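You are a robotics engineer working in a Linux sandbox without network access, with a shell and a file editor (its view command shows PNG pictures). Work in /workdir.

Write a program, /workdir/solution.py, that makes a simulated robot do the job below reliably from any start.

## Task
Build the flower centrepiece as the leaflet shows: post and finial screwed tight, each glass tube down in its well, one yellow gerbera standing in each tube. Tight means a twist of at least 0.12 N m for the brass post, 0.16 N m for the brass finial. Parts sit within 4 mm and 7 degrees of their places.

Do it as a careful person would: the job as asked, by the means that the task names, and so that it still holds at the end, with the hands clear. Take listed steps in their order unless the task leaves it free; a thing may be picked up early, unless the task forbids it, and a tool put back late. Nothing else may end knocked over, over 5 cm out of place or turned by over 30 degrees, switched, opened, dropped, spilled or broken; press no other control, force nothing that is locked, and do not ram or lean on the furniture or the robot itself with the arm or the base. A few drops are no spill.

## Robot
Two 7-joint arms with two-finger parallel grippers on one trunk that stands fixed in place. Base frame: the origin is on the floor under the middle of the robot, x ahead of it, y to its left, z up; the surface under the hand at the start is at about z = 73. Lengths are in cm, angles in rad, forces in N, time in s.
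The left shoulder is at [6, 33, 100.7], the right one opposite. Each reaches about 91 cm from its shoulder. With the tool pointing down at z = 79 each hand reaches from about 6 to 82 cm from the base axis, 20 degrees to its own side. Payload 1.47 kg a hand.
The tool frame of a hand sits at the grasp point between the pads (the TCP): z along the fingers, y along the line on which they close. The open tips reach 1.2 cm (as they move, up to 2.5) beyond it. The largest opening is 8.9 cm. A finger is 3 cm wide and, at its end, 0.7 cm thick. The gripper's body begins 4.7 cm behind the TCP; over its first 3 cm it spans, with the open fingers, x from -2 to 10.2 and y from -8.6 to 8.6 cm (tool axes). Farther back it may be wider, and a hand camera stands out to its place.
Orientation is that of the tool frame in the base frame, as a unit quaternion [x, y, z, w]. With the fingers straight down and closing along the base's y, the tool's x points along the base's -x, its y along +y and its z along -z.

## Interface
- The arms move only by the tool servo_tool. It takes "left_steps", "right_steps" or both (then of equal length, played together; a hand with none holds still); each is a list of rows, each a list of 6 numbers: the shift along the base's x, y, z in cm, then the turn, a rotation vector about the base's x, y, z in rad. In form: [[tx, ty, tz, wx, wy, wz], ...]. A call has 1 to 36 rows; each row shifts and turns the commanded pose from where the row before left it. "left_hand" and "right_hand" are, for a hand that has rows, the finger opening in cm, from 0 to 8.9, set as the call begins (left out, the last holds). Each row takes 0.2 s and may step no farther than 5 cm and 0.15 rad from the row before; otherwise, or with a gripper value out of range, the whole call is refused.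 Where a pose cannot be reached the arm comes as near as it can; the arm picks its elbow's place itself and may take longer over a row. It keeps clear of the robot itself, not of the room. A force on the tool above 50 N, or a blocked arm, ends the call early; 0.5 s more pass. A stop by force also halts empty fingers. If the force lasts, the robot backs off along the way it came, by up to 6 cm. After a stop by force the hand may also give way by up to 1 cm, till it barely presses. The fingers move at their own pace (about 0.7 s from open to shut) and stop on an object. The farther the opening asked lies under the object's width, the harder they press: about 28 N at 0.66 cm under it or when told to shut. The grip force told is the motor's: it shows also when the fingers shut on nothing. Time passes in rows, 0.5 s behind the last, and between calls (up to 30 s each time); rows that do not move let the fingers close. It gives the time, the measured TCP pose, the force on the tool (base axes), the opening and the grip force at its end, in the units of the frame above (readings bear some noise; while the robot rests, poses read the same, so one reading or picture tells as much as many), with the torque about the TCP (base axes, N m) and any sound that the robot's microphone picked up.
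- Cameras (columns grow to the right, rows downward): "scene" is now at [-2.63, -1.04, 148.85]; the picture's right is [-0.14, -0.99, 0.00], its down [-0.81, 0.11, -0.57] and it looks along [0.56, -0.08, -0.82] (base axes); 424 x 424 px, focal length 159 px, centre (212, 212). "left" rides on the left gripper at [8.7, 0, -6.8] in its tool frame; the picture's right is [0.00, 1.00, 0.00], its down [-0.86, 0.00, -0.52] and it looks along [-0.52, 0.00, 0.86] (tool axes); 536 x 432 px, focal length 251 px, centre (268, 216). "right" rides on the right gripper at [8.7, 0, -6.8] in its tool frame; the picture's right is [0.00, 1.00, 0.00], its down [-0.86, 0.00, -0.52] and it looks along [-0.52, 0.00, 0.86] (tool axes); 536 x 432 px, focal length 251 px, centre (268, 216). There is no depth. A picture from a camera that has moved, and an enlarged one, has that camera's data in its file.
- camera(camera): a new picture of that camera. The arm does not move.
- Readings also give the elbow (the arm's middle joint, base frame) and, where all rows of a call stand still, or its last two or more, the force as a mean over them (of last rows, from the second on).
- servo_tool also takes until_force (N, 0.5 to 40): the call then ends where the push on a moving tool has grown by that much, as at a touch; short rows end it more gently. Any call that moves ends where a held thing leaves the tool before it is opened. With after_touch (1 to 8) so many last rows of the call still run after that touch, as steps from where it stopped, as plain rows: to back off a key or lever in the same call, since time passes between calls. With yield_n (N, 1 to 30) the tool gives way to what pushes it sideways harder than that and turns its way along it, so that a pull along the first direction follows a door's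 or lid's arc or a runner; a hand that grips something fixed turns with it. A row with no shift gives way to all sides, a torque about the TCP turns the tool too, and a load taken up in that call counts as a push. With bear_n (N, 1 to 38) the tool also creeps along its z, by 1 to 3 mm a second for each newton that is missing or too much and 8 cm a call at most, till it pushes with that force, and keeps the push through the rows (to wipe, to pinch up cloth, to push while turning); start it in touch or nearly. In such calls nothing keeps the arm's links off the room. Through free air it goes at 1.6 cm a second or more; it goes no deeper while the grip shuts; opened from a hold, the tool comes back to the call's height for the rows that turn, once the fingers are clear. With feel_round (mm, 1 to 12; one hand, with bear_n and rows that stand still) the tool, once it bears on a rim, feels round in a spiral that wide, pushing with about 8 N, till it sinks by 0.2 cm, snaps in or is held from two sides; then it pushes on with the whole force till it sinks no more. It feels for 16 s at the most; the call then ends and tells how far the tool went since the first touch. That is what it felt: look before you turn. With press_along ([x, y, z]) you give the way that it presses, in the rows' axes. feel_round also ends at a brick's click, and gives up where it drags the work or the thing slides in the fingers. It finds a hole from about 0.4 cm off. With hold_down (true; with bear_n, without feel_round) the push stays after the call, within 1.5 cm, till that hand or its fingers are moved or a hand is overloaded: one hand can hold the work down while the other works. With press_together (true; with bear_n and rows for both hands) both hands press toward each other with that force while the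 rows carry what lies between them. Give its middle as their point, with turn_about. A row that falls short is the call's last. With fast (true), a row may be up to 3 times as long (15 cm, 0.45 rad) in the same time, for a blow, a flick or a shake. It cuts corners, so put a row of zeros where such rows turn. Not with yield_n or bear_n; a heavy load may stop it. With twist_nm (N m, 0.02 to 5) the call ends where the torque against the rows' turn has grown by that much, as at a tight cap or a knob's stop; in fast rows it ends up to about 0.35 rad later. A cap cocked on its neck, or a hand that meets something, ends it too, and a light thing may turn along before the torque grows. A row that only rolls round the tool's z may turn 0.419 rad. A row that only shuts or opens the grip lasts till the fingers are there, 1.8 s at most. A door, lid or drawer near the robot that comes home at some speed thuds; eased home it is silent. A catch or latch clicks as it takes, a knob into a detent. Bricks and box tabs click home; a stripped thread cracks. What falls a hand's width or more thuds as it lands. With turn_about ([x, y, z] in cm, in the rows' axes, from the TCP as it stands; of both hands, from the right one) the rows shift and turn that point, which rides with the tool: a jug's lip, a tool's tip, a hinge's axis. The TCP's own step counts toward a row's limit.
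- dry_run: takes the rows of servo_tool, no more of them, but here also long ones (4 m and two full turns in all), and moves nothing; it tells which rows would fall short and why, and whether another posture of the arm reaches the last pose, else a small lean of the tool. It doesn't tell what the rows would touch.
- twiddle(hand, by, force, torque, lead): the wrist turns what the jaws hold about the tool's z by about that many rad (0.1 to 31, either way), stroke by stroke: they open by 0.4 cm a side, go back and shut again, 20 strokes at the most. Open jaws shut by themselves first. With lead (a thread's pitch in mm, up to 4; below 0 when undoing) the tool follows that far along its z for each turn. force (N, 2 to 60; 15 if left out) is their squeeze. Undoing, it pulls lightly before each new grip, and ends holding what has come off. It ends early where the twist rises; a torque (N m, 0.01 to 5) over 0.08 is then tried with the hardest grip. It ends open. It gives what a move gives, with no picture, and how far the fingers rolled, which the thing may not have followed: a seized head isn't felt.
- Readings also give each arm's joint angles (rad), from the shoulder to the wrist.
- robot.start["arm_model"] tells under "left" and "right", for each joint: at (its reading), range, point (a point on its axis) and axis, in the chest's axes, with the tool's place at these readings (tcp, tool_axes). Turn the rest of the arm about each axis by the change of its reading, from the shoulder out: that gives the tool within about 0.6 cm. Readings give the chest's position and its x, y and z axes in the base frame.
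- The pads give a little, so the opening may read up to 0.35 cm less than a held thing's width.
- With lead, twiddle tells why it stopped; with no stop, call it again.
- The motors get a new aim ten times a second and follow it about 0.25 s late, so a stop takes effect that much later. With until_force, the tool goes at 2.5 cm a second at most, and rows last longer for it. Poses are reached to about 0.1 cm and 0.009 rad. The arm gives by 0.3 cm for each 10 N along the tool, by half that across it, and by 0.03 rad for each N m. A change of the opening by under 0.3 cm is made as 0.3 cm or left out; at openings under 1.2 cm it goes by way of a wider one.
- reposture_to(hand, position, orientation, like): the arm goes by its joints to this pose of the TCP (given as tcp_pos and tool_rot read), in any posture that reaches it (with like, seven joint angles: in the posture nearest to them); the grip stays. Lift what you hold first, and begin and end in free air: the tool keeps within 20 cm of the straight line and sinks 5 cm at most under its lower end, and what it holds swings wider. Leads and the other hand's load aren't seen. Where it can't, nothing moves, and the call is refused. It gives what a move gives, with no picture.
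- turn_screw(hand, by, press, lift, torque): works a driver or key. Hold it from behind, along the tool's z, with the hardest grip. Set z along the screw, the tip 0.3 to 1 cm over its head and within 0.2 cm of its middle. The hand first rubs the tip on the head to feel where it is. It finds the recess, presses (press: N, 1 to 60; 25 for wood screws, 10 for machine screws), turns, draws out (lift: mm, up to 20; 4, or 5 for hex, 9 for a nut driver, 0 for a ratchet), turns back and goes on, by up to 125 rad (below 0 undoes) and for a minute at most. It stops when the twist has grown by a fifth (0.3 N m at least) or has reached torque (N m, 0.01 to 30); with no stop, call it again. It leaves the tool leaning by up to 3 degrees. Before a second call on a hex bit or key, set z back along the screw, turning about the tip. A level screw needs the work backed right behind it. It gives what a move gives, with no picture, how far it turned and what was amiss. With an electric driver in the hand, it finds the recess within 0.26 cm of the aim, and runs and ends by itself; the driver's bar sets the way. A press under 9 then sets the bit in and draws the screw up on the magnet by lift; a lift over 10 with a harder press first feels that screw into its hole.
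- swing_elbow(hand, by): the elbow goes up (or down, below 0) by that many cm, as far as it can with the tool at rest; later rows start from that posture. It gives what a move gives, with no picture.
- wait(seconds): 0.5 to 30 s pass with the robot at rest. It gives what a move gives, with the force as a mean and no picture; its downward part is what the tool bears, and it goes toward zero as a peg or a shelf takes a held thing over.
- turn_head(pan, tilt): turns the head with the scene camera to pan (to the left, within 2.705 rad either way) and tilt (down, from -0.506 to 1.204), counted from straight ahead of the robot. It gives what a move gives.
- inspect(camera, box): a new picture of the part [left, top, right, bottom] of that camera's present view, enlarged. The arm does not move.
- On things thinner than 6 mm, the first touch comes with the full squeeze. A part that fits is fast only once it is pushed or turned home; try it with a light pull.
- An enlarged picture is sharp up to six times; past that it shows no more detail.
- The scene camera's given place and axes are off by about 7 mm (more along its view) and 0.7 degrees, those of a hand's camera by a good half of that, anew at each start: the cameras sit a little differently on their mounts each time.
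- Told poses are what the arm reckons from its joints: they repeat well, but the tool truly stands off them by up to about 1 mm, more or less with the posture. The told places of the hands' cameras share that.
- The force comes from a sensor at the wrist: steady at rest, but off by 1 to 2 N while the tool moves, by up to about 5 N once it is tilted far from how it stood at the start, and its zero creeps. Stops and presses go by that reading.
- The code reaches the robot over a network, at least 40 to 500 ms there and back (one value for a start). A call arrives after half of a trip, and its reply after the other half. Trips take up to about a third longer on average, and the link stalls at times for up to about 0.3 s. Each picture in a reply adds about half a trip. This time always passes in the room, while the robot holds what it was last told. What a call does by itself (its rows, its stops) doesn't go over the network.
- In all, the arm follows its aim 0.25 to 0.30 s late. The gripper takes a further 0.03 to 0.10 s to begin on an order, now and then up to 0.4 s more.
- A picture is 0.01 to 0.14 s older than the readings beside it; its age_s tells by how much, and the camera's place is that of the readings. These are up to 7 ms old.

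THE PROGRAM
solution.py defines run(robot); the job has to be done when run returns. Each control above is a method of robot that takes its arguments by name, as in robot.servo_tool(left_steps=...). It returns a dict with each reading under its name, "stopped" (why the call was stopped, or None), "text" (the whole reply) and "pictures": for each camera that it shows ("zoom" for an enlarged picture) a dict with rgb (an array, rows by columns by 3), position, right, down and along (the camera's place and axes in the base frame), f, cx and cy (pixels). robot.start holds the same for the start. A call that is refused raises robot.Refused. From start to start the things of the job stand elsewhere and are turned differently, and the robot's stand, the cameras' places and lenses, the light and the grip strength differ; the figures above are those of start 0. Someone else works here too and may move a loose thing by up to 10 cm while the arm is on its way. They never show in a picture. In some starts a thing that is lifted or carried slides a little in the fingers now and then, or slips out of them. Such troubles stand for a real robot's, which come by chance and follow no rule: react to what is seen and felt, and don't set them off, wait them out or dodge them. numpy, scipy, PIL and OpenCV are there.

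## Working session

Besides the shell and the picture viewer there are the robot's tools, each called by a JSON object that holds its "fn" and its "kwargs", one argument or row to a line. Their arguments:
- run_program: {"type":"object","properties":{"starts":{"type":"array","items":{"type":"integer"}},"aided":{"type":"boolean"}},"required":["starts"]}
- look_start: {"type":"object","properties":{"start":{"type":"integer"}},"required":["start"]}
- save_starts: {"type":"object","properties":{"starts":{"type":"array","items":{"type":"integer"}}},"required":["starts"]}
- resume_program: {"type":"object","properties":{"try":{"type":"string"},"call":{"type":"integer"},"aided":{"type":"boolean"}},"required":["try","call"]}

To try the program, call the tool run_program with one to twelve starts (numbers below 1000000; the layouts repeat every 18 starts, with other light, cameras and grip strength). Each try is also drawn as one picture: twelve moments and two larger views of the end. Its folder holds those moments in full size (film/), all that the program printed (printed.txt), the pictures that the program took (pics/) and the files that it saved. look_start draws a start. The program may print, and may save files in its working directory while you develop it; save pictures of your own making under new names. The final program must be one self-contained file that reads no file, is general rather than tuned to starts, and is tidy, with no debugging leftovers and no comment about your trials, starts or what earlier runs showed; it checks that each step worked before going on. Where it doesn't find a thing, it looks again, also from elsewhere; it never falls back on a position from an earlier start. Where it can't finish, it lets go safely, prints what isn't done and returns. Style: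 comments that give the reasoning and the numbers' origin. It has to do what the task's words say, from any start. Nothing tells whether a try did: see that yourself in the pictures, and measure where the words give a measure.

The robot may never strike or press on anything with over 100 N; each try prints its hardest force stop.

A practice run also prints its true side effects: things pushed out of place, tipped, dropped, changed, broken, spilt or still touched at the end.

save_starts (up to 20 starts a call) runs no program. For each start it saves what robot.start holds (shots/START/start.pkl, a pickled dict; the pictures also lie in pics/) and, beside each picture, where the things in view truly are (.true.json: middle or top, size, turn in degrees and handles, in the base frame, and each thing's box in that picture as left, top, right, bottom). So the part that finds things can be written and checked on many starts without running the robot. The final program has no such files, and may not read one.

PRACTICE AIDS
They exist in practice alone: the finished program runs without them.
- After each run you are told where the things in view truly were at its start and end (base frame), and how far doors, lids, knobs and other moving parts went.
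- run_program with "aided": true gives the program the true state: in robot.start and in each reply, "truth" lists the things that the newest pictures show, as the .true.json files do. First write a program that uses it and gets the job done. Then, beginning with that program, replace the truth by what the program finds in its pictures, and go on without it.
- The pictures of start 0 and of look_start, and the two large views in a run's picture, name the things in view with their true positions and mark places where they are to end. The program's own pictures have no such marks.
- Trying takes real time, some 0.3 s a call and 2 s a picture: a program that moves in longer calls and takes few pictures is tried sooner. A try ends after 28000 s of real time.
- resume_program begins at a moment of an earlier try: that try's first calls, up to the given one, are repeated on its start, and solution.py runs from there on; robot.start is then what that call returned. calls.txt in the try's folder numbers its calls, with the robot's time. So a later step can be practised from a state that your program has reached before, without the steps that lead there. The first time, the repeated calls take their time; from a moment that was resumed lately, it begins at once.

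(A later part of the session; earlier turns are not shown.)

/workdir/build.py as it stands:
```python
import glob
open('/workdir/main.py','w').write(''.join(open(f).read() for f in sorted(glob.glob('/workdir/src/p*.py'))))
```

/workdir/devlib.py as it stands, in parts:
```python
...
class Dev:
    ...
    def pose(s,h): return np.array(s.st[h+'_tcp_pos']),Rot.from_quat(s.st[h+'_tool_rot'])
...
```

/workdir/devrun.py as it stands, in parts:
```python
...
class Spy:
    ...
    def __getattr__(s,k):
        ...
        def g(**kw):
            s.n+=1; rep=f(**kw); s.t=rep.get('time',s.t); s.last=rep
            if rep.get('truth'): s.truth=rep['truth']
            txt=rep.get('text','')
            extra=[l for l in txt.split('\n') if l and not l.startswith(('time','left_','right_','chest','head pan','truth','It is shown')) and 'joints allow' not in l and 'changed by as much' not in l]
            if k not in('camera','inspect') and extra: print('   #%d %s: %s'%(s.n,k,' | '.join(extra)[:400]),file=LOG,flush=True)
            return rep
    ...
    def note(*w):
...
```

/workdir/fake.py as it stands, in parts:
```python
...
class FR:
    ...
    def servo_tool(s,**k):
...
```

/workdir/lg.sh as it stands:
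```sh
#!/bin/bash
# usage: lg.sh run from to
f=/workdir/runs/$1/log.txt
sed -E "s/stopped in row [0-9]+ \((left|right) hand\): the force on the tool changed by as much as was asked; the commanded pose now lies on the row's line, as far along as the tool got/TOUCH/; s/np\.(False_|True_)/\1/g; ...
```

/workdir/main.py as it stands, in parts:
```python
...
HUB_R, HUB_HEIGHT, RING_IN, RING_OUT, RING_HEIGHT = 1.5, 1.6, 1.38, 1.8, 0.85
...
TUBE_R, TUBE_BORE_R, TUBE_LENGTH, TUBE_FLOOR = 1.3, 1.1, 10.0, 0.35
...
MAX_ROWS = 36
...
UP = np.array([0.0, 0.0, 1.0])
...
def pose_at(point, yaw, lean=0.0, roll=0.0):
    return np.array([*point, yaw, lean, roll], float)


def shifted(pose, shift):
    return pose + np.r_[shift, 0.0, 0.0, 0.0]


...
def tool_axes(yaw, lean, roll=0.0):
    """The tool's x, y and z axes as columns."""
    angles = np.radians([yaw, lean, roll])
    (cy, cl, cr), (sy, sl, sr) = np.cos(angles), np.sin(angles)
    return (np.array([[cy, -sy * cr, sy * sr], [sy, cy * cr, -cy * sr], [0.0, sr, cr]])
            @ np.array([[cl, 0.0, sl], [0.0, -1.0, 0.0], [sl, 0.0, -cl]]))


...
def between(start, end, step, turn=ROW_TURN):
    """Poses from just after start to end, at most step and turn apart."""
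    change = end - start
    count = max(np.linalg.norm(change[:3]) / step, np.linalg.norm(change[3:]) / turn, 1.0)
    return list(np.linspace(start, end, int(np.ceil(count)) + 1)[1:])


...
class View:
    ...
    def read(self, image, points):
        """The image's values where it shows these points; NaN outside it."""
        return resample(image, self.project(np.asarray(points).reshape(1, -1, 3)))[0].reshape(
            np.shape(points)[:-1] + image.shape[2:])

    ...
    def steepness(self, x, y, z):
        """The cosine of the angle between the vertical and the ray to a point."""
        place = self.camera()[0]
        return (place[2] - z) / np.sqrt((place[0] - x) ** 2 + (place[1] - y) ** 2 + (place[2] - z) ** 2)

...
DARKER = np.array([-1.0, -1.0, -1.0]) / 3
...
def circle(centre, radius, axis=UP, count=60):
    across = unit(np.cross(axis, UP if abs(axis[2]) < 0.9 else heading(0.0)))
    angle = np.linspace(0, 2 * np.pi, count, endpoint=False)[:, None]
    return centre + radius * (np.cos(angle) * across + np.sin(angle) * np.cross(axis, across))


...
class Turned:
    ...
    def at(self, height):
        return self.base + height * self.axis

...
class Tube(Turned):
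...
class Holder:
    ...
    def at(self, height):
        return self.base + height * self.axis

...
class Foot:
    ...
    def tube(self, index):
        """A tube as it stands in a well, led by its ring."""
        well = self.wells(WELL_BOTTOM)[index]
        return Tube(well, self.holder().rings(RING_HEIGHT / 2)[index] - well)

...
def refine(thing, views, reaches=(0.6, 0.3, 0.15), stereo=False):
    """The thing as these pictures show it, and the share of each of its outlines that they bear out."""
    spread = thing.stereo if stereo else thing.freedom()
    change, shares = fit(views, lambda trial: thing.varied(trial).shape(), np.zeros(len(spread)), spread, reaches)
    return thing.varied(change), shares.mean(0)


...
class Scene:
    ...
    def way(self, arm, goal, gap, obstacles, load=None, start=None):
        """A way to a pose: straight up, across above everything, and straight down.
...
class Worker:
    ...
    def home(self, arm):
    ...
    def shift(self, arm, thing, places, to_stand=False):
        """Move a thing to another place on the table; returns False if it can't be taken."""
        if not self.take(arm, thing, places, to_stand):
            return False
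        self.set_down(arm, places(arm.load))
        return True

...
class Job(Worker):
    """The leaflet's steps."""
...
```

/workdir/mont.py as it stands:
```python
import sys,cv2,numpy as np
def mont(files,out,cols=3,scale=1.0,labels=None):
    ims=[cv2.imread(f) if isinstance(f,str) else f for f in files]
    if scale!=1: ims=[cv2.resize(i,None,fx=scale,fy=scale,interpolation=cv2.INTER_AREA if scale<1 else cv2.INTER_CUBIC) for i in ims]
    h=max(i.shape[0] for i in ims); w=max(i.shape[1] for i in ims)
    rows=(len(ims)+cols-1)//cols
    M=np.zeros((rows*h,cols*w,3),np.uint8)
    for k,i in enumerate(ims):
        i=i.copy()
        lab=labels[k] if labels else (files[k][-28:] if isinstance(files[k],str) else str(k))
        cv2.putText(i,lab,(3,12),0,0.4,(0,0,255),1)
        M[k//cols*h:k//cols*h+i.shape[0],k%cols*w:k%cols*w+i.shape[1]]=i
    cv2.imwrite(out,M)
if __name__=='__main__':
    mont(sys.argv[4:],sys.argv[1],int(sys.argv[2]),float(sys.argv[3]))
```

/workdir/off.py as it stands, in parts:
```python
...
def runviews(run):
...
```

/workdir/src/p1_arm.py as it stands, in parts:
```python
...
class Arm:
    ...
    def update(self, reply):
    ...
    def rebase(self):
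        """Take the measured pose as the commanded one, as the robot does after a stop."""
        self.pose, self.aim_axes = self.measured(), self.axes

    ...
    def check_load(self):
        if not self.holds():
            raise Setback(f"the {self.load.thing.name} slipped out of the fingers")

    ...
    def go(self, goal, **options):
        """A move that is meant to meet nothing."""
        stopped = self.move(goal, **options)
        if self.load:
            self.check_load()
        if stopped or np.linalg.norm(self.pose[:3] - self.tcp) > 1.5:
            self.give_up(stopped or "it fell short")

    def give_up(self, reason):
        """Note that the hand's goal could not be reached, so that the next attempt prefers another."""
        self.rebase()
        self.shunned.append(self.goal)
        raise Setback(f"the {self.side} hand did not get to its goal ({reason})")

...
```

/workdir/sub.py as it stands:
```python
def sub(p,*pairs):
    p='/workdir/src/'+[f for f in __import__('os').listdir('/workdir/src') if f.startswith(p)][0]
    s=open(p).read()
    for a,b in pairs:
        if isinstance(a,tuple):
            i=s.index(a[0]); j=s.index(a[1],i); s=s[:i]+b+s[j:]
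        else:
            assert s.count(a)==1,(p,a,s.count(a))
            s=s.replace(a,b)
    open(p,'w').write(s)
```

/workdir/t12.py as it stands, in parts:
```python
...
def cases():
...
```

```bash
cd /workdir && cat > t13.py <<'E'
from t12 import *
old=Tube.shape
def new(s): return old(s)+[(circle(s.at(TUBE_LENGTH),1.0),-DARKER)] if s.upright else old(s)
rng=np.random.default_rng(0)
res=[]
for run,kind,i,get,base,true,rest in cases():
    if rng.random()>0.45 and '38' not in run: continue
    v=get(i); ref=base.copy() if true is None else true
    if ref[2]<72.9: ref=np.array([72.13,-39.8,73.])
    g=ref+np.r_[rng.normal(0,0.25,2),0]; row=[]
    for f in (old,new):
        Tube.shape=f
        t,sh=refine(Tube(g),[v],(0.8,0.4,0.2,0.12)); row+= [np.linalg.norm((t.base-ref)[:2]),t.base[2]-ref[2],sh.mean(),sh[-1]]
    top=v.steepness(*(ref+10*UP))>0.98
    res.append([top]+row); del v.rgb
    if max(row[0],row[4])>0.25 or max(abs(row[1]),abs(row[5]))>0.25 or row[6]<0.6: print(run,kind,i,top,ref,np.round(row,2),rest[:30])
res=np.array(res)
for top in(1,0):
    r=res[res[:,0]==top,1:]; print(top,len(r)); print(np.percentile(np.abs(r),[5,50,95,100],axis=0).round(2))
E
time python3 t13.py
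```

```text
024_start19 confirm 28 False [ 72.13 -39.8   73.  ] [0.16 0.   0.   0.   0.16 0.   0.   0.  ] True [1.] 
024_start19 confirm 94 False [ 72.13 -39.8   73.  ] [0.26 0.   0.   0.   0.26 0.   0.   0.  ] True [0.96] 
024_start24 see tube 107 False [34.1 -0.8 73. ] [ 1.15 -1.28  0.56  0.56  0.02 -0.07  0.68  0.73] [-0.  0.  1.]  [0.6] TRUE [34.
024_start25 confirm 30 False [ 72.13 -39.8   73.  ] [0.35 0.   0.   0.   0.35 0.   0.   0.  ] True [0.98] 
024_start27 confirm 30 False [ 72.13 -39.8   73.  ] [0.23 0.   0.   0.   0.23 0.   0.   0.  ] True [0.92] 
024_start28 confirm 31 True [ 54.19 -33.27  73.51] [ 0.02  0.17  0.52  0.52  0.06 -0.74  0.48  0.44] True [0.52] 
024_start29 confirm 185 False [ 72.13 -39.8   73.  ] [0.09 0.   0.   0.   0.09 0.   0.   0.  ] True [0.29] 
025_start10 confirm 85 True [ 59.17 -54.19  73.64] [0.03 0.2  0.33 0.33 0.19 1.21 0.22 0.25] True [0.33] 
025_start31 confirm 27 False [ 72.13 -39.8   73.  ] [0.39 0.   0.   0.   0.39 0.   0.   0.  ] True [1.] 
025_start31 confirm 29 False [ 72.13 -39.8   73.  ] [0.3 0.  0.  0.  0.3 0.  0.  0. ] True [0.98] 
025_start31 confirm 30 False [ 72.13 -39.8   73.  ] [0.4 0.  0.  0.  0.4 0.  0.  0. ] True [0.98] 
025_start31 confirm 85 False [ 72.13 -39.8   73.  ] [0.27 0.   0.   0.   0.27 0.   0.   0.  ] True [1.] 
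025_start31 confirm 86 False [ 72.13 -39.8   73.  ] [0.13 0.   0.   0.   0.13 0.   0.   0.  ] True [0.96] 
025_start31 confirm 108 False [ 72.13 -39.8   73.  ] [0.14 0.   0.   0.   0.14 0.   0.   0.  ] True [1.] 
026_start1 confirm 30 False [ 72.13 -39.8   73.  ] [0.22 0.   0.   0.   0.22 0.   0.   0.  ] True [0.85] 
026_start19 confirm 29 False [ 72.13 -39.8   73.  ] [0.27 0.   0.   0.   0.27 0.   0.   0.  ] True [1.] 
026_start28 confirm 32 True [ 54.13 -33.31  73.16] [ 0.    0.03  0.52  0.52  0.45 -0.18  0.35  0.48] True [0.52] 
026_start31 confirm 30 False [ 72.13 -39.8   73.  ] [0.21 0.   0.   0.   0.21 0.   0.   0.  ] True [0.96] 
026_start31 confirm 31 False [ 72.13 -39.8   73.  ] [0.19 0.   0.   0.   0.19 0.   0.   0.  ] True [0.98] 
027_start3 confirm 28 False [ 72.13 -39.8   73.  ] [0.5 0.  0.  0.  0.5 0.  0.  0. ] True [1.] 
027_start3 confirm 30 False [ 72.13 -39.8   73.  ] [0.4 0.  0.  0.  0.4 0.  0.  0. ] True [1.] 
027_start3 confirm 59 False [ 72.13 -39.8   73.  ] [0.37 0.   0.   0.   0.37 0.   0.   0.  ] True [1.] 
027_start3 confirm 60 False [ 72.13 -39.8   73.  ] [0.54 0.   0.   0.   0.54 0.   0.   0.  ] True [1.] 
027_start3 confirm 61 False [ 72.13 -39.8   73.  ] [0.6 0.  0.  0.  0.6 0.  0.  0. ] True [1.] 
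027_start3 confirm 62 False [ 72.13 -39.8   73.  ] [0.34 0.   0.   0.   0.34 0.   0.   0.  ] True [0.98] 
027_start3 confirm 63 False [ 72.13 -39.8   73.  ] [0.54 0.   0.   0.   0.54 0.   0.   0.  ] True [1.] 
027_start3 confirm 103 False [ 72.13 -39.8   73.  ] [0.27 0.   0.   0.   0.27 0.   0.   0.  ] True [1.] 
027_start3 confirm 105 False [ 72.13 -39.8   73.  ] [0.24 0.   0.   0.   0.24 0.   0.   0.  ] True [0.96] 
027_start3 confirm 106 False [ 72.13 -39.8   73.  ] [0.69 0.   0.   0.   0.69 0.   0.   0.  ] True [1.] 
027_start5 confirm 63 False [ 72.13 -39.8   73.  ] [0.35 0.   0.   0.   0.35 0.   0.   0.  ] True [1.] 
027_start8 confirm 30 False [ 72.13 -39.8   73.  ] [0.14 0.   0.   0.   0.14 0.   0.   0.  ] True [0.96] 
027_start8 confirm 31 False [ 72.13 -39.8   73.  ] [0.21 0.   0.   0.   0.21 0.   0.   0.  ] True [0.94] 
027_start8 confirm 55 False [ 72.13 -39.8   73.  ] [0.41 0.   0.   0.   0.41 0.   0.   0.  ] True [1.] 
027_start8 confirm 56 False [ 72.13 -39.8   73.  ] [0.3 0.  0.  0.  0.3 0.  0.  0. ] True [1.] 
027_start8 confirm 58 False [ 72.13 -39.8   73.  ] [0.26 0.   0.   0.   0.26 0.   0.   0.  ] True [0.92] 
027_start8 confirm 118 False [ 72.13 -39.8   73.  ] [0.3 0.  0.  0.  0.3 0.  0.  0. ] True [1.] 
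027_start8 confirm 168 False [ 72.13 -39.8   73.  ] [0.39 0.   0.   0.   0.39 0.   0.   0.  ] True [0.92] 
028_start11 confirm 29 False [ 72.13 -39.8   73.  ] [0.2 0.  0.  0.  0.2 0.  0.  0. ] True 1.0 
028_start11 confirm 31 False [ 72.13 -39.8   73.  ] [0.12 0.   0.   0.   0.12 0.   0.   0.  ] True 1.0 
028_start11 see tube 52 True [ 70.6 -17.2  73. ] [ 0.12 -0.39  1.    1.    0.12 -0.3   0.98  0.96] [-0.  0.  1.]  [1.] TRUE [70.6
028_start3 confirm 28 False [ 72.13 -39.8   73.  ] [0.12 0.   0.   0.   0.12 0.   0.   0.  ] True 1.0 
028_start5 confirm 29 False [ 72.13 -39.8   73.  ] [0.3 0.  0.  0.  0.3 0.  0.  0. ] True 1.0 
028_start5 confirm 31 False [ 72.13 -39.8   73.  ] [0.42 0.   0.   0.   0.42 0.   0.   0.  ] True 1.0 
028_start6 see tube 57 False [34.1 -0.8 73. ] [ 0.81 -0.88  0.48  0.48  0.09 -0.08  0.73  0.81] [ 0. -0.  1.]  [0.65] TRUE [34
028_start7 confirm 28 False [ 72.13 -39.8   73.  ] [0.35 0.   0.   0.   0.35 0.   0.   0.  ] True 1.0 
028_start7 confirm 57 False [ 72.13 -39.8   73.  ] [0.38 0.   0.   0.   0.38 0.   0.   0.  ] True 1.0 
033_start38 confirm 30 True [ 72.13 -39.8   73.  ] [ 0.66 -0.07  0.25  0.25  0.01 -0.02  0.81  1.  ] True 0.92 
033_start38 confirm 62 True [ 72.13 -39.8   73.  ] [ 0.62 -0.31  0.35  0.35  0.03 -0.02  0.81  1.  ] True 0.94 
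033_start38 see tube 80 True [ 72.2 -39.7  73. ] [ 0.17 -1.12  0.94  0.94  0.12 -0.02  0.8   0.98] [-0. -0.  1.]  [0.35] TRUE [72
033_start38 see tube 81 False [ 72.2 -39.7  73. ] [ 0.8  -0.66  0.73  0.73  0.11  0.    0.88  0.98] [-0. -0.  1.]  [0.27] TRUE [72
033_start38 confirm 107 True [ 72.13 -39.8   73.01] [ 0.59 -0.23  0.23  0.23  0.    0.    0.99  1.  ] True 0.98 
033_start38 see tube 108 True [ 72.2 -39.7  73. ] [ 0.47 -0.95  0.33  0.33  0.13 -0.01  1.    1.  ] [-0. -0.  1.]  [0.42] TRUE [72
033_start38 see tube 109 False [ 72.2 -39.7  73. ] [ 0.93 -0.96  0.71  0.71  0.11 -0.02  0.77  0.83] [0. 0. 1.]  [0.69] TRUE [72.2,
033_start39 confirm 30 False [ 72.13 -39.8   73.  ] [0.33 0.   0.   0.   0.33 0.   0.   0.  ] True 1.0 
033_start39 see tube 52 True [ 64.  -20.4  73. ] [ 0.27 -0.06  1.    1.    0.27 -0.02  1.    1.  ] [-0. -0.  1.]  [1.] TRUE [64.0
033_start42 see tube 57 False [34.1 -0.8 73. ] [ 0.14 -0.26  0.54  0.54  0.05 -0.07  0.65  0.73] [0. 0. 1.]  [0.54] TRUE [34.1,
033_start45 confirm 28 False [ 72.13 -39.8   73.  ] [0.02 0.   0.   0.   0.02 0.   0.   0.  ] True 0.94 
033_start45 confirm 30 False [ 72.13 -39.8   73.  ] [0.43 0.   0.   0.   0.43 0.   0.   0.  ] True 0.92 
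033_start45 confirm 31 False [ 72.13 -39.8   73.  ] [0.55 0.   0.   0.   0.55 0.   0.   0.  ] True 0.85 
033_start45 confirm 32 False [ 72.13 -39.8   73.  ] [0.3 0.  0.  0.  0.3 0.  0.  0. ] True 0.92 
1 221
[[0.   0.   0.88 0.88 0.   0.   0.83 0.75]
 [0.01 0.01 1.   1.   0.01 0.03 0.94 0.92]
 [0.16 0.14 1.   1.   0.15 0.08 1.   1.  ]
 [0.66 1.12 1.   1.   0.45 1.21 1.   1.  ]]
0 145
[[0.02 0.   0.   0.   0.02 0.   0.   0.  ]
 [0.12 0.02 0.85 0.85 0.1  0.01 0.88 0.92]
 [0.54 0.13 1.   1.   0.42 0.07 1.   1.  ]
 [1.15 1.28 1.   1.   0.69 0.23 1.   1.  ]]
real	0m48.794s
user	0m46.494s
sys	0m1.773s
```

```bash
cd /workdir && python3 - <<'E'
from sub import sub
sub('p0',("TUBE_R, TUBE_BORE_R, TUBE_LENGTH, TUBE_FLOOR = 1.3, 1.1, 10.0, 0.35","TUBE_R, TUBE_BORE_R, TUBE_LENGTH, TUBE_FLOOR = 1.3, 1.0, 10.0, 0.35"),
 ("HUB_R, HUB_HEIGHT, RING_IN, RING_OUT, RING_HEIGHT = 1.5, 1.6, 1.38, 1.8, 0.85","HUB_R, HUB_HEIGHT, RING_OUT, RING_HEIGHT = 1.5, 1.6, 1.8, 0.85"))
sub('p4',("        return [(circle(self.at(TUBE_LENGTH), TUBE_R), DARKER)]","        return [(circle(self.at(TUBE_LENGTH), TUBE_R), DARKER), (circle(self.at(TUBE_LENGTH), TUBE_BORE_R), -DARKER)]"))
E
cat > t13.py <<'E'
from off import *
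import re
new=Tube.shape
def old(s): return new(s)[:1]
for run in sorted(glob.glob('runs/0[2-9]*_start*/')):
    run=run.split('/')[1]
    if int(run[:3])<26 or not os.path.exists(f'runs/{run}/views.pkl'): continue
    txt=open(f'runs/{run}/log.txt').read()
    if 'calibrate' not in txt or 'tube in well' not in txt: continue
    get,D=runviews(run+'/'); out=[]
    for m in re.finditer(r'v(\d+) tube in well (\d) \[(.*?)\] \[(.*?)\]',txt):
        v=get(int(m[1])-1); foot=D['scene'].foot
        if foot.twist is None: continue
        p=foot.tube(int(m[2])); row=[]
        for f in(old,new):
            Tube.shape=f; t,sh=refine(p,[v]); row+=[sh.mean(),t.base[2]-74]
        out.append('%.2f/%.1f>%.2f/%.1f'%tuple(row)); del v.rgb
    print(run,' '.join(out))
E
time python3 t13.py
```

```text
026_start1 0.69/-0.1>0.78/-0.0 0.75/-0.1>0.75/-0.0 0.83/-0.0>0.85/0.0 0.79/-0.0>0.83/-0.0 0.15/-0.1>0.25/-0.8 0.25/0.2>0.26/-0.1
026_start19 0.83/-0.0>0.85/-0.0 0.96/-0.0>0.94/-0.0 0.96/-0.0>0.97/0.0 0.92/-0.0>0.94/-0.0 0.88/-0.0>0.92/0.0
026_start28 0.17/-0.1>0.25/0.0 0.35/-0.6>0.29/-1.0 0.35/-0.2>0.34/-0.5 0.44/0.3>0.58/1.1 0.35/-0.0>0.35/-0.9
026_start30 0.75/-0.8>0.78/-0.1 0.81/-0.0>0.83/-0.0 0.85/-0.0>0.88/-0.1 0.88/-0.0>0.84/-0.1 0.81/-0.0>0.80/-0.0
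026_start31 0.83/-0.0>0.83/0.0 0.79/-0.0>0.77/-0.0 0.94/-0.0>0.95/-0.0 0.94/-0.0>0.97/0.0 0.88/-0.0>0.85/-0.0
026_start32 0.85/-0.0>0.90/-0.0 0.90/-0.0>0.91/-0.0 0.90/-0.0>0.93/-0.0 0.92/-0.0>0.94/-0.0 0.83/0.0>0.82/0.0
026_start34 0.85/-0.0>0.77/0.0 0.94/0.0>0.92/0.0 0.94/-0.0>0.92/-0.0 0.92/-0.0>0.91/0.0 0.90/0.0>0.90/0.0
026_start35 0.96/0.0>0.95/0.0 0.96/-0.0>0.96/-0.0 0.98/-0.0>0.97/0.0 0.96/0.0>0.97/0.0 0.90/0.0>0.90/0.0
026_start36 0.77/-0.0>0.82/0.0 0.81/-0.0>0.85/0.0 0.81/-0.0>0.82/-0.0 0.83/-0.0>0.84/-0.0 0.81/-0.0>0.81/-0.0
027_start2 0.46/-0.2>0.46/-0.7 0.25/0.4>0.21/0.6 0.10/0.0>0.12/0.0 0.31/-0.1>0.27/-0.0 0.33/-0.5>0.25/0.3 0.75/0.0>0.75/0.0 0.92/-0.0>0.93/-0.0 0.96/-0.0>0.96/0.0 0.38/0.3>0.18/-0.2 0.23/0.3>0.28/0.5 0.90/0.0>0.92/0.0 0.81/0.0>0.82/0.0
027_start3 0.33/0.2>0.27/0.1 0.21/-0.2>0.16/-0.4 0.12/-0.0>0.14/0.2 0.10/-0.2>0.11/-0.2 0.21/-0.4>0.17/0.0 0.90/-0.1>0.90/-0.1 0.85/-0.1>0.78/-0.1 0.96/-0.1>0.96/-0.0 0.96/-0.1>0.97/-0.1 0.23/-0.2>0.23/-0.1 0.92/-0.1>0.91/-0.1
027_start5 0.35/-0.1>0.21/-0.2 0.23/-0.1>0.25/0.2 0.12/0.1>0.14/0.1 0.15/-0.0>0.06/-0.6 0.29/0.2>0.34/0.1 0.92/-0.0>0.84/-0.0 0.88/-0.0>0.88/0.0 0.96/-0.0>0.97/0.0 0.25/-0.5>0.12/-0.5 0.17/-0.4>0.21/-0.4 0.94/-0.0>0.91/0.0 0.85/-0.0>0.84/0.0
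027_start6 0.27/0.0>0.21/0.2 0.12/-0.0>0.20/-0.1 0.25/-0.4>0.12/-0.8 0.23/0.1>0.16/0.1 0.15/0.3>0.16/-0.2 0.85/-0.0>0.89/-0.0 0.96/-0.0>0.96/0.0 0.98/-0.0>0.99/-0.0 0.17/-0.3>0.33/0.1 0.27/-0.3>0.15/-0.1 0.88/-0.0>0.90/-0.0 0.90/-0.0>0.93/-0.0
027_start8 0.77/-0.0>0.78/-0.0 0.79/-0.0>0.76/-0.0 0.15/0.1>0.20/0.2 0.40/-0.3>0.33/-0.1 0.42/-0.3>0.33/-0.8 0.88/-0.1>0.88/-0.0 0.85/-0.0>0.88/-0.0 0.44/-0.4>0.35/-0.4 0.85/-0.0>0.83/-0.0
027_start9 0.12/0.7>0.19/-0.2 0.33/0.2>0.35/0.3 0.23/-0.0>0.19/-0.2 0.19/0.2>0.16/0.1 0.19/0.1>0.24/-1.0 0.79/-0.0>0.81/-0.0 0.83/0.0>0.77/-0.0 0.81/0.0>0.79/0.0 0.19/-0.1>0.16/0.4 0.23/0.2>0.22/-0.8 0.83/-0.0>0.85/0.0 0.12/-0.0>0.27/-0.3 0.23/0.2>0.28/-0.3
028_start11 0.92/-0.4>0.88/-0.4 0.77/-0.4>0.74/-0.3 0.67/-0.7>0.73/-0.1 0.90/-0.1>0.93/-0.1 0.85/-0.1>0.86/-0.1
028_start12 0.71/0.0>0.79/0.0 0.83/0.0>0.88/-0.0 0.83/-0.0>0.86/-0.0 0.85/0.0>0.86/0.0 0.85/0.0>0.85/0.0
028_start2 0.75/0.0>0.70/0.0 0.90/-0.0>0.94/-0.0 0.96/0.0>0.98/0.0 0.83/0.1>0.83/0.1 0.83/0.1>0.85/0.1
028_start3 0.83/-0.0>0.85/-0.0 0.83/-0.1>0.79/-0.0 0.92/-0.1>0.94/-0.0 0.98/-0.1>0.98/-0.0 0.92/-0.1>0.90/-0.0
028_start4 0.77/-0.9>0.72/-0.1 0.83/-0.1>0.82/-0.0 0.88/-0.0>0.80/-0.0 0.83/-0.1>0.79/-0.1 0.71/-0.1>0.74/-0.1
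028_start5 0.90/-0.0>0.84/-0.0 0.92/-0.1>0.91/-0.0 0.92/-0.0>0.94/0.0 0.94/-0.0>0.92/0.0 0.85/0.0>0.85/0.0
028_start6 0.79/0.0>0.77/-0.0 0.98/-0.0>0.97/-0.0 0.98/-0.1>0.98/-0.0 0.94/-0.0>0.96/-0.0 0.85/-0.0>0.90/0.0
028_start7 0.75/-0.1>0.77/-0.0 0.83/-0.1>0.84/-0.0 0.83/-0.1>0.82/-0.1 0.85/-0.1>0.82/-0.0 0.83/-0.0>0.80/-0.0
033_start38 0.77/-0.0>0.74/0.0 0.33/-0.3>0.21/-0.1 0.15/0.3>0.12/-0.2 0.35/0.7>0.26/-0.0 0.31/-0.6>0.38/-0.5 0.83/0.0>0.83/0.0 0.85/-0.0>0.85/-0.0 0.88/-0.0>0.86/-0.0 0.69/0.0>0.70/0.0
033_start39 0.75/0.0>0.81/0.0 0.83/0.0>0.70/-0.0 0.85/0.1>0.88/0.1 0.85/0.0>0.88/0.1 0.85/0.1>0.89/0.1
033_start40 0.85/-0.0>0.89/-0.0 0.98/-0.0>0.97/-0.0 0.98/-0.0>0.97/-0.0 0.96/-0.0>0.96/-0.0 0.90/-0.0>0.91/-0.0
033_start41 0.88/-0.0>0.84/-0.0 0.90/-0.1>0.89/-0.0 0.88/-0.0>0.84/-0.0 0.90/-0.0>0.89/0.0 0.83/-0.0>0.78/-0.0
033_start42 0.81/-0.6>0.74/-0.1 0.85/-0.1>0.84/-0.0 0.85/-0.1>0.85/-0.0 0.83/-0.1>0.79/-0.0 0.71/-0.0>0.76/-0.0
033_start43 0.73/0.0>0.75/0.0 0.81/0.1>0.80/0.1 0.83/0.1>0.83/0.1 0.83/0.0>0.80/0.0 0.79/-0.1>0.81/-0.1
033_start44 0.83/-0.0>0.82/0.0 0.96/-0.0>0.97/0.0 0.96/-0.0>0.98/-0.0 0.90/-0.0>0.91/-0.0 0.83/0.0>0.85/0.0
033_start45 0.71/-0.0>0.71/-0.0 0.79/0.0>0.74/0.0 0.79/-0.1>0.80/-0.0 0.79/-0.2>0.84/-0.1 0.75/-0.2>0.79/-0.2
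real	0m31.419s
user	0m30.050s
sys	0m1.001s
```

```bash
cd /workdir && python3 - <<'E'
from sub import sub
sub('p7',("""        if shares.mean() < 0.5 or tube.base[2] > WELL_BOTTOM + 0.45:
            self.scene.tubes.remove(well)
            if shares.mean() >= 0.5:
""","""        seen = shares.mean() > 0.55  # a tube matches by 0.7 and more, an empty ring by less than 0.5
        if not seen or tube.base[2] > WELL_BOTTOM + 0.45:
            self.scene.tubes.remove(well)
            if seen:
"""),("if share > 0.7:  # a tube's rim matches by 0.85 and more, a socket of the stand by 0.5","if share > 0.65:  # a tube's rim matches by 0.8 and more, a socket of the stand by 0.5 at most"))
E
W=330 ./lg.sh 033_start44 100 150; grep -h "meet the robot" runs/*/log.txt | cut -c1-60 | wc -l; grep -l "meet the robot" runs/*/log.txt
```

```text
#100 v28 calibrate left 6 [-0.04 0.06 -0. -0.02 -0. 0.39 -0.61 -0.18 -0. 0.01 -0. ] [0.95 0.94 0.94 0.83 0.84 0.48] 
#100 v28 holder [ 67.29 -46.17 72.89] [-0. 0. 1.] 0.56 [0.93 0.93 0.92 0.95 0.93] 
#103 v29 confirm [ 51.07 -43.31 72.94] True 1.0 
#106 v30 confirm [ 70.82 -11.72 72.91] True 1.0 
#109 v31 confirm [ 41.52 -19.92 72.93] True 1.0 
#112 v32 confirm [ 35.55 -52.04 72.92] True 0.94 
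#115 v33 confirm [ 37.22 -41.71 72.92] True 1.0 
#115 v33 survey [('flower', ([64.9, 4.2, 75.8]), False), ('flower', ([47.8, 8.5, 75.9]), False), ('flower', ([54. , 2.9, 75.9]), False), ('flower', ([58.7, 9.8, 75.9]), False), ('flower', ([43.1, 1.5, 75.9]), False), ('post', ([ 33.6, -36.9, 74.1]), False_), ('holder', ([ 67.3, -46.2, 72.9]), True), ('finial', ([ 42.8, -45.3, 74
#115 v33 STEP post on the foot 
#119 v34 see post [ 37.63 -37.17 74.1 ] [-1. 0.07 0. ] [0.98 0.77] TRUE [33.7, -36.8, 74.1] yaw 176.0 tilt 90 z [73.0, 75.2]
#121 v34 lay open right [(([ 54., -53., 74.]), -167), (([ 38., -13., 74.]), 102), (([ 43., -13., 74.]), 98), (([ 47., -25., 74.]), -58), (([ 54., -53., 74.]), 8), (([ 45., -53., 74.]), 4), (([ 47., -25., 74.]), -18), (([ 51., -26., 74.]), -22)] 
#125 v35 see post [ 37.64 -37.14 74.1 ] [-1. 0.07 0. ] [0.88 0.81] TRUE [33.7, -36.8, 74.1] yaw 176.0 tilt 90 z [73.0, 75.2]
#127 v35 lay open left [(([ 47., -24., 74.]), -97), (([38., 14., 74.]), -89), (([38., 23., 74.]), -85), (([38., 19., 74.]), -87), (([38., 14., 74.]), -124), (([38., 23., 74.]), -120), (([38., 19., 74.]), -122), (([ 38., -13., 74.]), 102), (([ 43., -13., 74.]), 99), (([38., 14., 74.]), 126), (([ 43., -13., 74.]), 59), (([38., 14.
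#131 v36 see post [ 37.63 -37.15 74.09] [-1. 0.07 0. ] [0.98 0.85] TRUE [33.7, -36.8, 74.1] yaw 176.0 tilt 90 z [73.0, 75.2]
#136 v37 see tube [ 37.23 -41.69 72.91] [0. 0. 1.] [1.] TRUE [37.3, -41.7, 78.0] yaw -35.0 tilt 0 z [73.0, 83.0]
#136 v37 grip tube [7.6 2.45 0. 0. 0. 4.6 0. ] 
#140 v38 see tube [ 37.23 -41.71 72.98] [ 0. -0. 1.] [0.9] TRUE [37.3, -41.7, 78.0] yaw -35.0 tilt 0 z [73.0, 83.0]
#145 v38 gripped 2.6 [ 0.02 -0.01 0.06] [ 0.2 0.1 -0.1] 
#149 v38 set down [ 0.13 0.05 -0.04] [ 0.4 -0.1 -0.1] est [ 54.33 -52.48 77.96] TRUE [54.3, -52.5, 78.0] yaw -35.0 tilt 1 z [73.0, 83.0]
2
runs/028_start11/log.txt
runs/033_start44/log.txt
```

```bash
cd /workdir && cat runs/03[23]*/log.txt runs/02[6-9]*/log.txt | grep -E "^ +#[0-9]+ (servo_tool|reposture_to|twiddle|wait)" | sed -E 's/^ +#[0-9]+ //; s/[-0-9.]+/N/g' | cut -c1-170 | sort | uniq -c | sort -rn | head -30
```

```text
     95 twiddle: fingers rolled: N | strokes: N
     65 twiddle: fingers rolled: N | strokes: N | stopped: the twist at the wrist rose to the torque asked for
     24 servo_tool: left hand out of reach, approached as far as the arm can: row N (row N: the arm is stretched; short by N cm and N rad)
     21 servo_tool: heard: thud
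      5 servo_tool: right hand out of reach, approached as far as the arm can: row N (row N: the arm is stretched; short by N cm and N rad)
      3 servo_tool: the right tool went since the first touch: [N, N, N]
      3 servo_tool: heard: thud, thud
      2 servo_tool: the right tool went since the first touch: [N, N, N] | stopped in row N (right hand): it sank and bears again, or is held from two sides; the commanded pose i
      2 servo_tool: the left forearm leant on something, up to N N
      2 servo_tool: stopped in row N (right hand): the held thing left the tool; the commanded pose is now the measured one
      2 servo_tool: left hand out of reach, approached as far as the arm can: row N (row N: joint N at its end (N is at the shoulder); short by N cm and N rad)
      1 wait: heard: thud
      1 servo_tool: right hand out of reach, approached as far as the arm can: row N (row N: the arm would meet the robot's body; short by N cm and N rad)
      1 servo_tool: left hand out of reach, approached as far as the arm can: row N (row N: the arm would meet the robot's body; short by N cm and N rad)
      1 servo_tool: left hand out of reach, approached as far as the arm can: row N (row N: the arm can't take that pose from this posture; short by N cm and N rad)
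      1 servo_tool: heard: thud | stopped in row N (right hand): the held thing left the tool; the commanded pose is now the measured one
```

```bash
cd /workdir && W=260 ./lg.sh 033_start44 150 215; echo; W=260 ./lg.sh 028_start11 | grep -B6 -A6 "meet the robot"; grep -H "leant on" runs/*/log.txt; sed -n '165,185p' runs/033_start44/calls.txt | cut -c1-250
```

```text
#155 v39 see post [ 37.65 -37.15 74.09] [-1. 0.07 0. ] [0.92 0.77] TRUE [33.7, -36.8, 74.1] yaw 176.0 tilt 90 z [73.0, 75.2]
#157 v39 lay open right [(([ 46., -53., 74.]), -136), (([ 41., -40., 74.]), -156), (([ 38., -13., 74.]), 102), (([ 43., -13., 74.]), 98), (([ 47., -25., 74.]), -58), (([ 47., -25., 74.]), -18), (([ 51., -26., 74.]), -22)] 
#161 v40 see post [ 37.61 -37.12 74.09] [-1. 0.07 0. ] [0.96 0.73] TRUE [33.7, -36.8, 74.1] yaw 176.0 tilt 90 z [73.0, 75.2]
#161 v40 grip post [2.75 1.6 0. 0. 0. 4.2 0. ] 
#166 v41 see post [ 37.71 -37.13 74.09] [-1. 0.07 0. ] [0.98 0.81] TRUE [33.7, -36.8, 74.1] yaw 176.0 tilt 90 z [73.0, 75.2]
#173 v41 gripped 2.21 [ 0.01 -0.02 -0.03] [ 0.1 -0.3 0.1] 
#177 v41 set down [ 0. 0.05 -0.01] [0.2 0. 0.1] est [ 50.6 -26.36 74.09] TRUE [50.6, -26.4, 74.1] yaw -111.0 tilt 90 z [73.0, 75.2]
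#184 v42 see post [ 46.77 -25.12 74.1 ] [ 0.92 -0.38 0. ] [1. 0.65] TRUE [50.6, -26.6, 74.1] yaw -112.0 tilt 90 z [72.8, 75.4]
#184 v42 grip post [ 3. 2.26 0. -25. 0. 4.2 0. ] 
#189 v43 see post [ 46.75 -25.12 74.09] [ 0.93 -0.38 0. ] [0.96 0.92] TRUE [50.6, -26.6, 74.1] yaw -112.0 tilt 90 z [72.8, 75.4]
#193 v43 gripped 2.16 [ 0.02 -0.05 -0.01] [ 0. -0.1 0. ] 
 #197 servo_tool: right hand out of reach, approached as far as the arm can: row 4 (row 4: the arm would meet the robot's body; short by 0.4 cm and 0.0 rad)
#197 v43 set down [ 0.11 -0.09 2.09] [-0.1 0.3 -1.1] est [ 38.12 -12.97 79.14] TRUE [38.1, -13.0, 79.2] yaw 173.0 tilt 0 z [75.1, 83.2]
#199 v43 PRINT Setback: the right hand did not get to its goal (it fell short). 

#641 v103 STEP flower 3 
#643 v104 foot [ 58.66 -13.6 73. ] 1.6 0.052429398159713314 [0.69 0.29 0.12 0.38 0.54 0.46 0.25 0.6 0.73 0.71 0.67] TRUE [58.5, -13.7, 74.5] yaw 2.0 tilt 0 z [73.0, 76.1]
#645 v104 lay open left [(([51., 27., 75.]), 102), (([55., 27., 75.]), 103), (([51., 27., 75.]), -118), (([55., 27., 75.]), -117), (([51., 27., 75.]), 137), (([55., 27., 75.]), 138), (([57., 23., 75.]), 134), (([51., 27., 75.]), -153), (([55., 27., 75.]), -152
#648 v105 see flower [42.6 0.19 88.68] [-0. -0. -1.] [0.6 0.81] TRUE [42.8, 0.2, 80.7] yaw 134.0 tilt 180 z [72.6, 88.9]
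#648 v105 grip flower [ 11. 1.6 180. 69.86 0. 2.6 0. ] 
#652 v106 see flower [42.74 0.04 89.01] [-0.04 0.04 -1. ] [0.38 0.81] TRUE [42.8, 0.2, 80.7] yaw 134.0 tilt 180 z [72.6, 88.9]
 #654 servo_tool: left hand out of reach, approached as far as the arm can: row 3 (row 3: the arm would meet the robot's body; short by 0.5 cm and 0.0 rad)
#654 v106 PRINT Setback: the left hand did not get to its goal (it fell short). 
#716 v124 head 1.0 
#716 v124 head 0.02 
#716 v124 head 0.08 
#716 v124 head 0.11 
#716 v124 head 1.0 
runs/028_start12/log.txt:   #703 servo_tool: the left forearm leant on something, up to 21 N
runs/028_start12/log.txt:   #704 servo_tool: the left forearm leant on something, up to 21 N
165 358.7 s wait
166 359.1 s inspect
167 360.8 s servo_tool
168 362.7 s servo_tool
169 364.2 s servo_tool
170 365.8 s servo_tool
171 367.4 s servo_tool
172 368.7 s servo_tool
173 370.6 s servo_tool
174 372.9 s servo_tool
175 378.6 s servo_tool
176 380.2 s servo_tool
177 383.1 s servo_tool
178 384.4 s servo_tool
179 386.2 s servo_tool
180 387.8 s servo_tool
181 390.0 s servo_tool
182 391.1 s servo_tool
183 392.5 s wait
184 393.0 s inspect
185 395.1 s servo_tool
```

```bash
cd /workdir && python3 build.py && cat > solution.py <<'E'
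import sys; sys.path.insert(0,'/workdir')
from main import *
import time
def run(robot):
    job=Job(robot); arm=job.right; job.home(job.left); job.home(arm)
    def dry(poses):
        rows=[];p=arm.pose;ax=arm.aim_axes
        for q in poses:
            a=tool_axes(*q[3:]); rows.append([float(x) for x in [*(q-p)[:3],*Rotation.from_matrix(a@ax.T).as_rotvec()]]); p,ax=q,a
        t=time.time(); r=robot.dry_run(right_steps=rows)
        print({k:v for k,v in r.items() if k not in('pictures','truth')},time.time()-t)
    dry([pose_at((50,-20,90),0)])
    dry([pose_at((50,-20,100),90,30),pose_at((38,-13,100),173,65),pose_at((36,-13,76),173,65)])
    dry([pose_at((50,-20,100),-90,30),pose_at((38,-13,100),-187,65),pose_at((36,-13,76),-187,65)])
    dry([pose_at((120,-20,90),0)])
E
```

```text
(no output)
```

{"fn": "run_program", "kwargs": {
  "starts": [44],
  "aided": true
}}

```text
start 44: the program ran to its end; ended at 12 s after 8 calls; force stops 0; side effects: none; picture: runs/034_start44/film.png
truly, at the start (base frame, cm): marble foot middle [58.4, -15.7, 74.5], turned -1.0 degrees; five-ring tube holder middle [66.8, -46.0, 73.8], turned 172.0 degrees; glass flower tube middle [35.6, -52.0, 78.0], turned -133.0 degrees; glass flower tube middle [37.3, -41.7, 78.0], turned -35.0 degrees; glass flower tube middle [51.1, -43.2, 78.0], turned -9.0 degrees; glass flower tube middle [70.9, -11.6, 78.0], turned -166.0 degrees; glass flower tube middle [41.6, -19.8, 78.0], turned -53.0 degrees; yellow silk gerbera middle [43.1, 1.7, 75.9], turned -67.0 degrees; yellow silk gerbera middle [47.8, 8.3, 75.9], turned 113.0 degrees; yellow silk gerbera middle [54.0, 3.1, 75.9], turned -67.0 degrees; yellow silk gerbera middle [58.7, 9.6, 75.9], turned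 113.0 degrees; yellow silk gerbera middle [64.9, 4.4, 75.9], turned -67.0 degrees; brass post middle [33.7, -36.8, 74.1], turned 176.0 degrees; brass finial middle [42.9, -45.2, 74.4], turned 174.0 degrees; wooden flower rest middle [53.7, 6.0, 74.6], turned -83.0 degrees; wooden tube stand middle [54.0, -32.8, 73.8], turned -90.0 degrees
truly, at the end (base frame, cm): marble foot middle [58.4, -15.7, 74.5], turned -1.0 degrees; five-ring tube holder middle [66.8, -46.0, 73.8], turned 172.0 degrees; glass flower tube middle [35.6, -52.0, 78.0], turned -133.0 degrees; glass flower tube middle [37.3, -41.7, 78.0], turned -35.0 degrees; glass flower tube middle [51.1, -43.2, 78.0], turned -9.0 degrees; glass flower tube middle [70.9, -11.6, 78.0], turned -166.0 degrees; glass flower tube middle [41.6, -19.8, 78.0], turned -53.0 degrees; yellow silk gerbera middle [43.1, 1.7, 75.9], turned -67.0 degrees; yellow silk gerbera middle [47.8, 8.3, 75.9], turned 113.0 degrees; yellow silk gerbera middle [54.0, 3.1, 75.9], turned -67.0 degrees; yellow silk gerbera middle [58.7, 9.6, 75.9], turned 113.0 degrees; yellow silk gerbera middle [64.9, 4.4, 75.9], turned -67.0 degrees; brass post middle [33.7, -36.8, 74.1], turned 176.0 degrees; brass finial middle [42.9, -45.2, 74.4], turned 174.0 degrees; crank knob middle [42.5, 32.0, 74.7], turned -90.0 degrees; spinner crank middle [42.5, 41.9, 74.4], turned -90.0 degrees
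{'stopped': None, 'text': 'every row is in reach', 'every row is in reach': ''} 0.1928718090057373
{'stopped': None, 'text': 'every row is in reach', 'every row is in reach': ''} 0.17211079597473145
{'stopped': None, 'text': 'every row is in reach', 'every row is in reach': ''} 0.23164033889770508
{'stopped': None, 'text': 'right hand would fall short: row 1 (row 1: the arm is stretched; short by 48.7 cm and 0.0 rad; no clear posture reaches the last pose from here)', 'right hand would fall short': 'row 1 (row 1: the arm is stretched; short by 48.7 cm and 0.0 rad; no clear posture reaches the last pose from here)'} 0.6141846179962158
```

```bash
cd /workdir && python3 - <<'E'
from sub import sub
sub('p1',(("    def servo(self, rows","    def go(self, goal"),'''    def rows_through(self, poses):
        """The servo's rows that lead from the commanded pose through these."""
        stops = [(self.pose, self.aim_axes)] + [(pose, tool_axes(*pose[3:])) for pose in poses]
        return [[*(end - start)[:3].tolist(), *Rotation.from_matrix(after @ before.T).as_rotvec().tolist()]
                for (start, before), (end, after) in itertools.pairwise(stops)]

    def can_follow(self, way):
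        """Whether the robot's own rehearsal of a way gets through.  Unlike the chain, it knows the robot's body."""
        poses = [pose for leg in itertools.pairwise([self.pose, *way]) for pose in between(*leg, 30.0, 20.0)]
        reply = self.robot.dry_run(**{self.side + "_steps": self.rows_through(poses[:MAX_ROWS])})
        return "fall short" not in reply["text"]

    def servo(self, rows, opening=None, **options):
        options[self.side + "_steps"] = rows
        if opening is not None:
            options[self.side + "_hand"] = float(opening)
        return self.update(self.robot.servo_tool(**options))

    def move(self, goal, step=4.0, opening=None, **options):
        """Go straight to a pose.  Returns why the move was stopped, or None."""
        for poses in itertools.batched(between(self.pose, goal, step), MAX_ROWS):
            stopped = self.servo(self.rows_through(poses), opening, **options)["stopped"]
            if stopped:
                self.rebase()
                return stopped
            self.pose, self.aim_axes = poses[-1], tool_axes(*poses[-1][3:])
        return None

'''),("self.servo([[*shift, *turn], [0] * 6, [0] * 6])","self.servo([[*shift.tolist(), *turn.tolist()], STILL, STILL])"),
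("self.servo([[0] * 6], opening)","self.servo([STILL], opening)"))
sub('p0',("MAX_ROWS = 36\n","MAX_ROWS = 36\nSTILL = [0.0] * 6  # a row that does not move\n"))
sub('p8',("arm.servo([[0] * 6] * 5, **aid)","arm.servo([STILL] * 5, **aid)"))
sub('p7',("""                arm.goal = way[-1]
                for leg""","""                if not arm.can_follow(way):
                    note("dry run refuses", way[-1].round(0))
                    continue
                arm.goal = way[-1]
                for leg"""),
("""        arm.move(shifted(pose, -1.5 * UP), step=0.4, until_force=3.0)
        note("set down", arm.tcp - pose[:3], arm.force)
        arm.check_load()
""","""        touched = arm.move(shifted(pose, -1.5 * UP), step=0.4, until_force=3.0)
        note("set down", arm.tcp - pose[:3], arm.force)
        arm.check_load()
        if not touched and arm.tcp[2] - pose[2] > 0.3:
            arm.give_up("it fell short")
"""))
E
grep -n "def go" -A3 src/p1_arm.py | head; python3 build.py; python3 -c "import main"; cat > solution.py <<'E'
import sys; sys.path.insert(0,'/workdir')
import devrun
def run(robot): devrun.run(robot, attempts=4)
E
python3 --version; sed -i "s/if k not in('camera','inspect') and extra/if k not in('camera','inspect') and extra and 'every row is in reach' not in txt/" devrun.py
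```

```text
149:    def go(self, goal, **options):
150-        """A move that is meant to meet nothing."""
151-        stopped = self.move(goal, **options)
152-        if self.load:
Python 3.13.15
```

```bash
cd /workdir && python3 - <<'E'
from sub import sub
sub('p1',("""        for poses in itertools.batched(between(self.pose, goal, step), MAX_ROWS):
""","""        path = between(self.pose, goal, step)
        for first in range(0, len(path), MAX_ROWS):
            poses = path[first:first + MAX_ROWS]
"""),("in itertools.pairwise(stops)]","in zip(stops, stops[1:])]"),("for leg in itertools.pairwise([self.pose, *way])","for leg in zip([self.pose, *way], way)"))
E
python3 build.py; python3 -c "import main"
```

```text
(no output)
```

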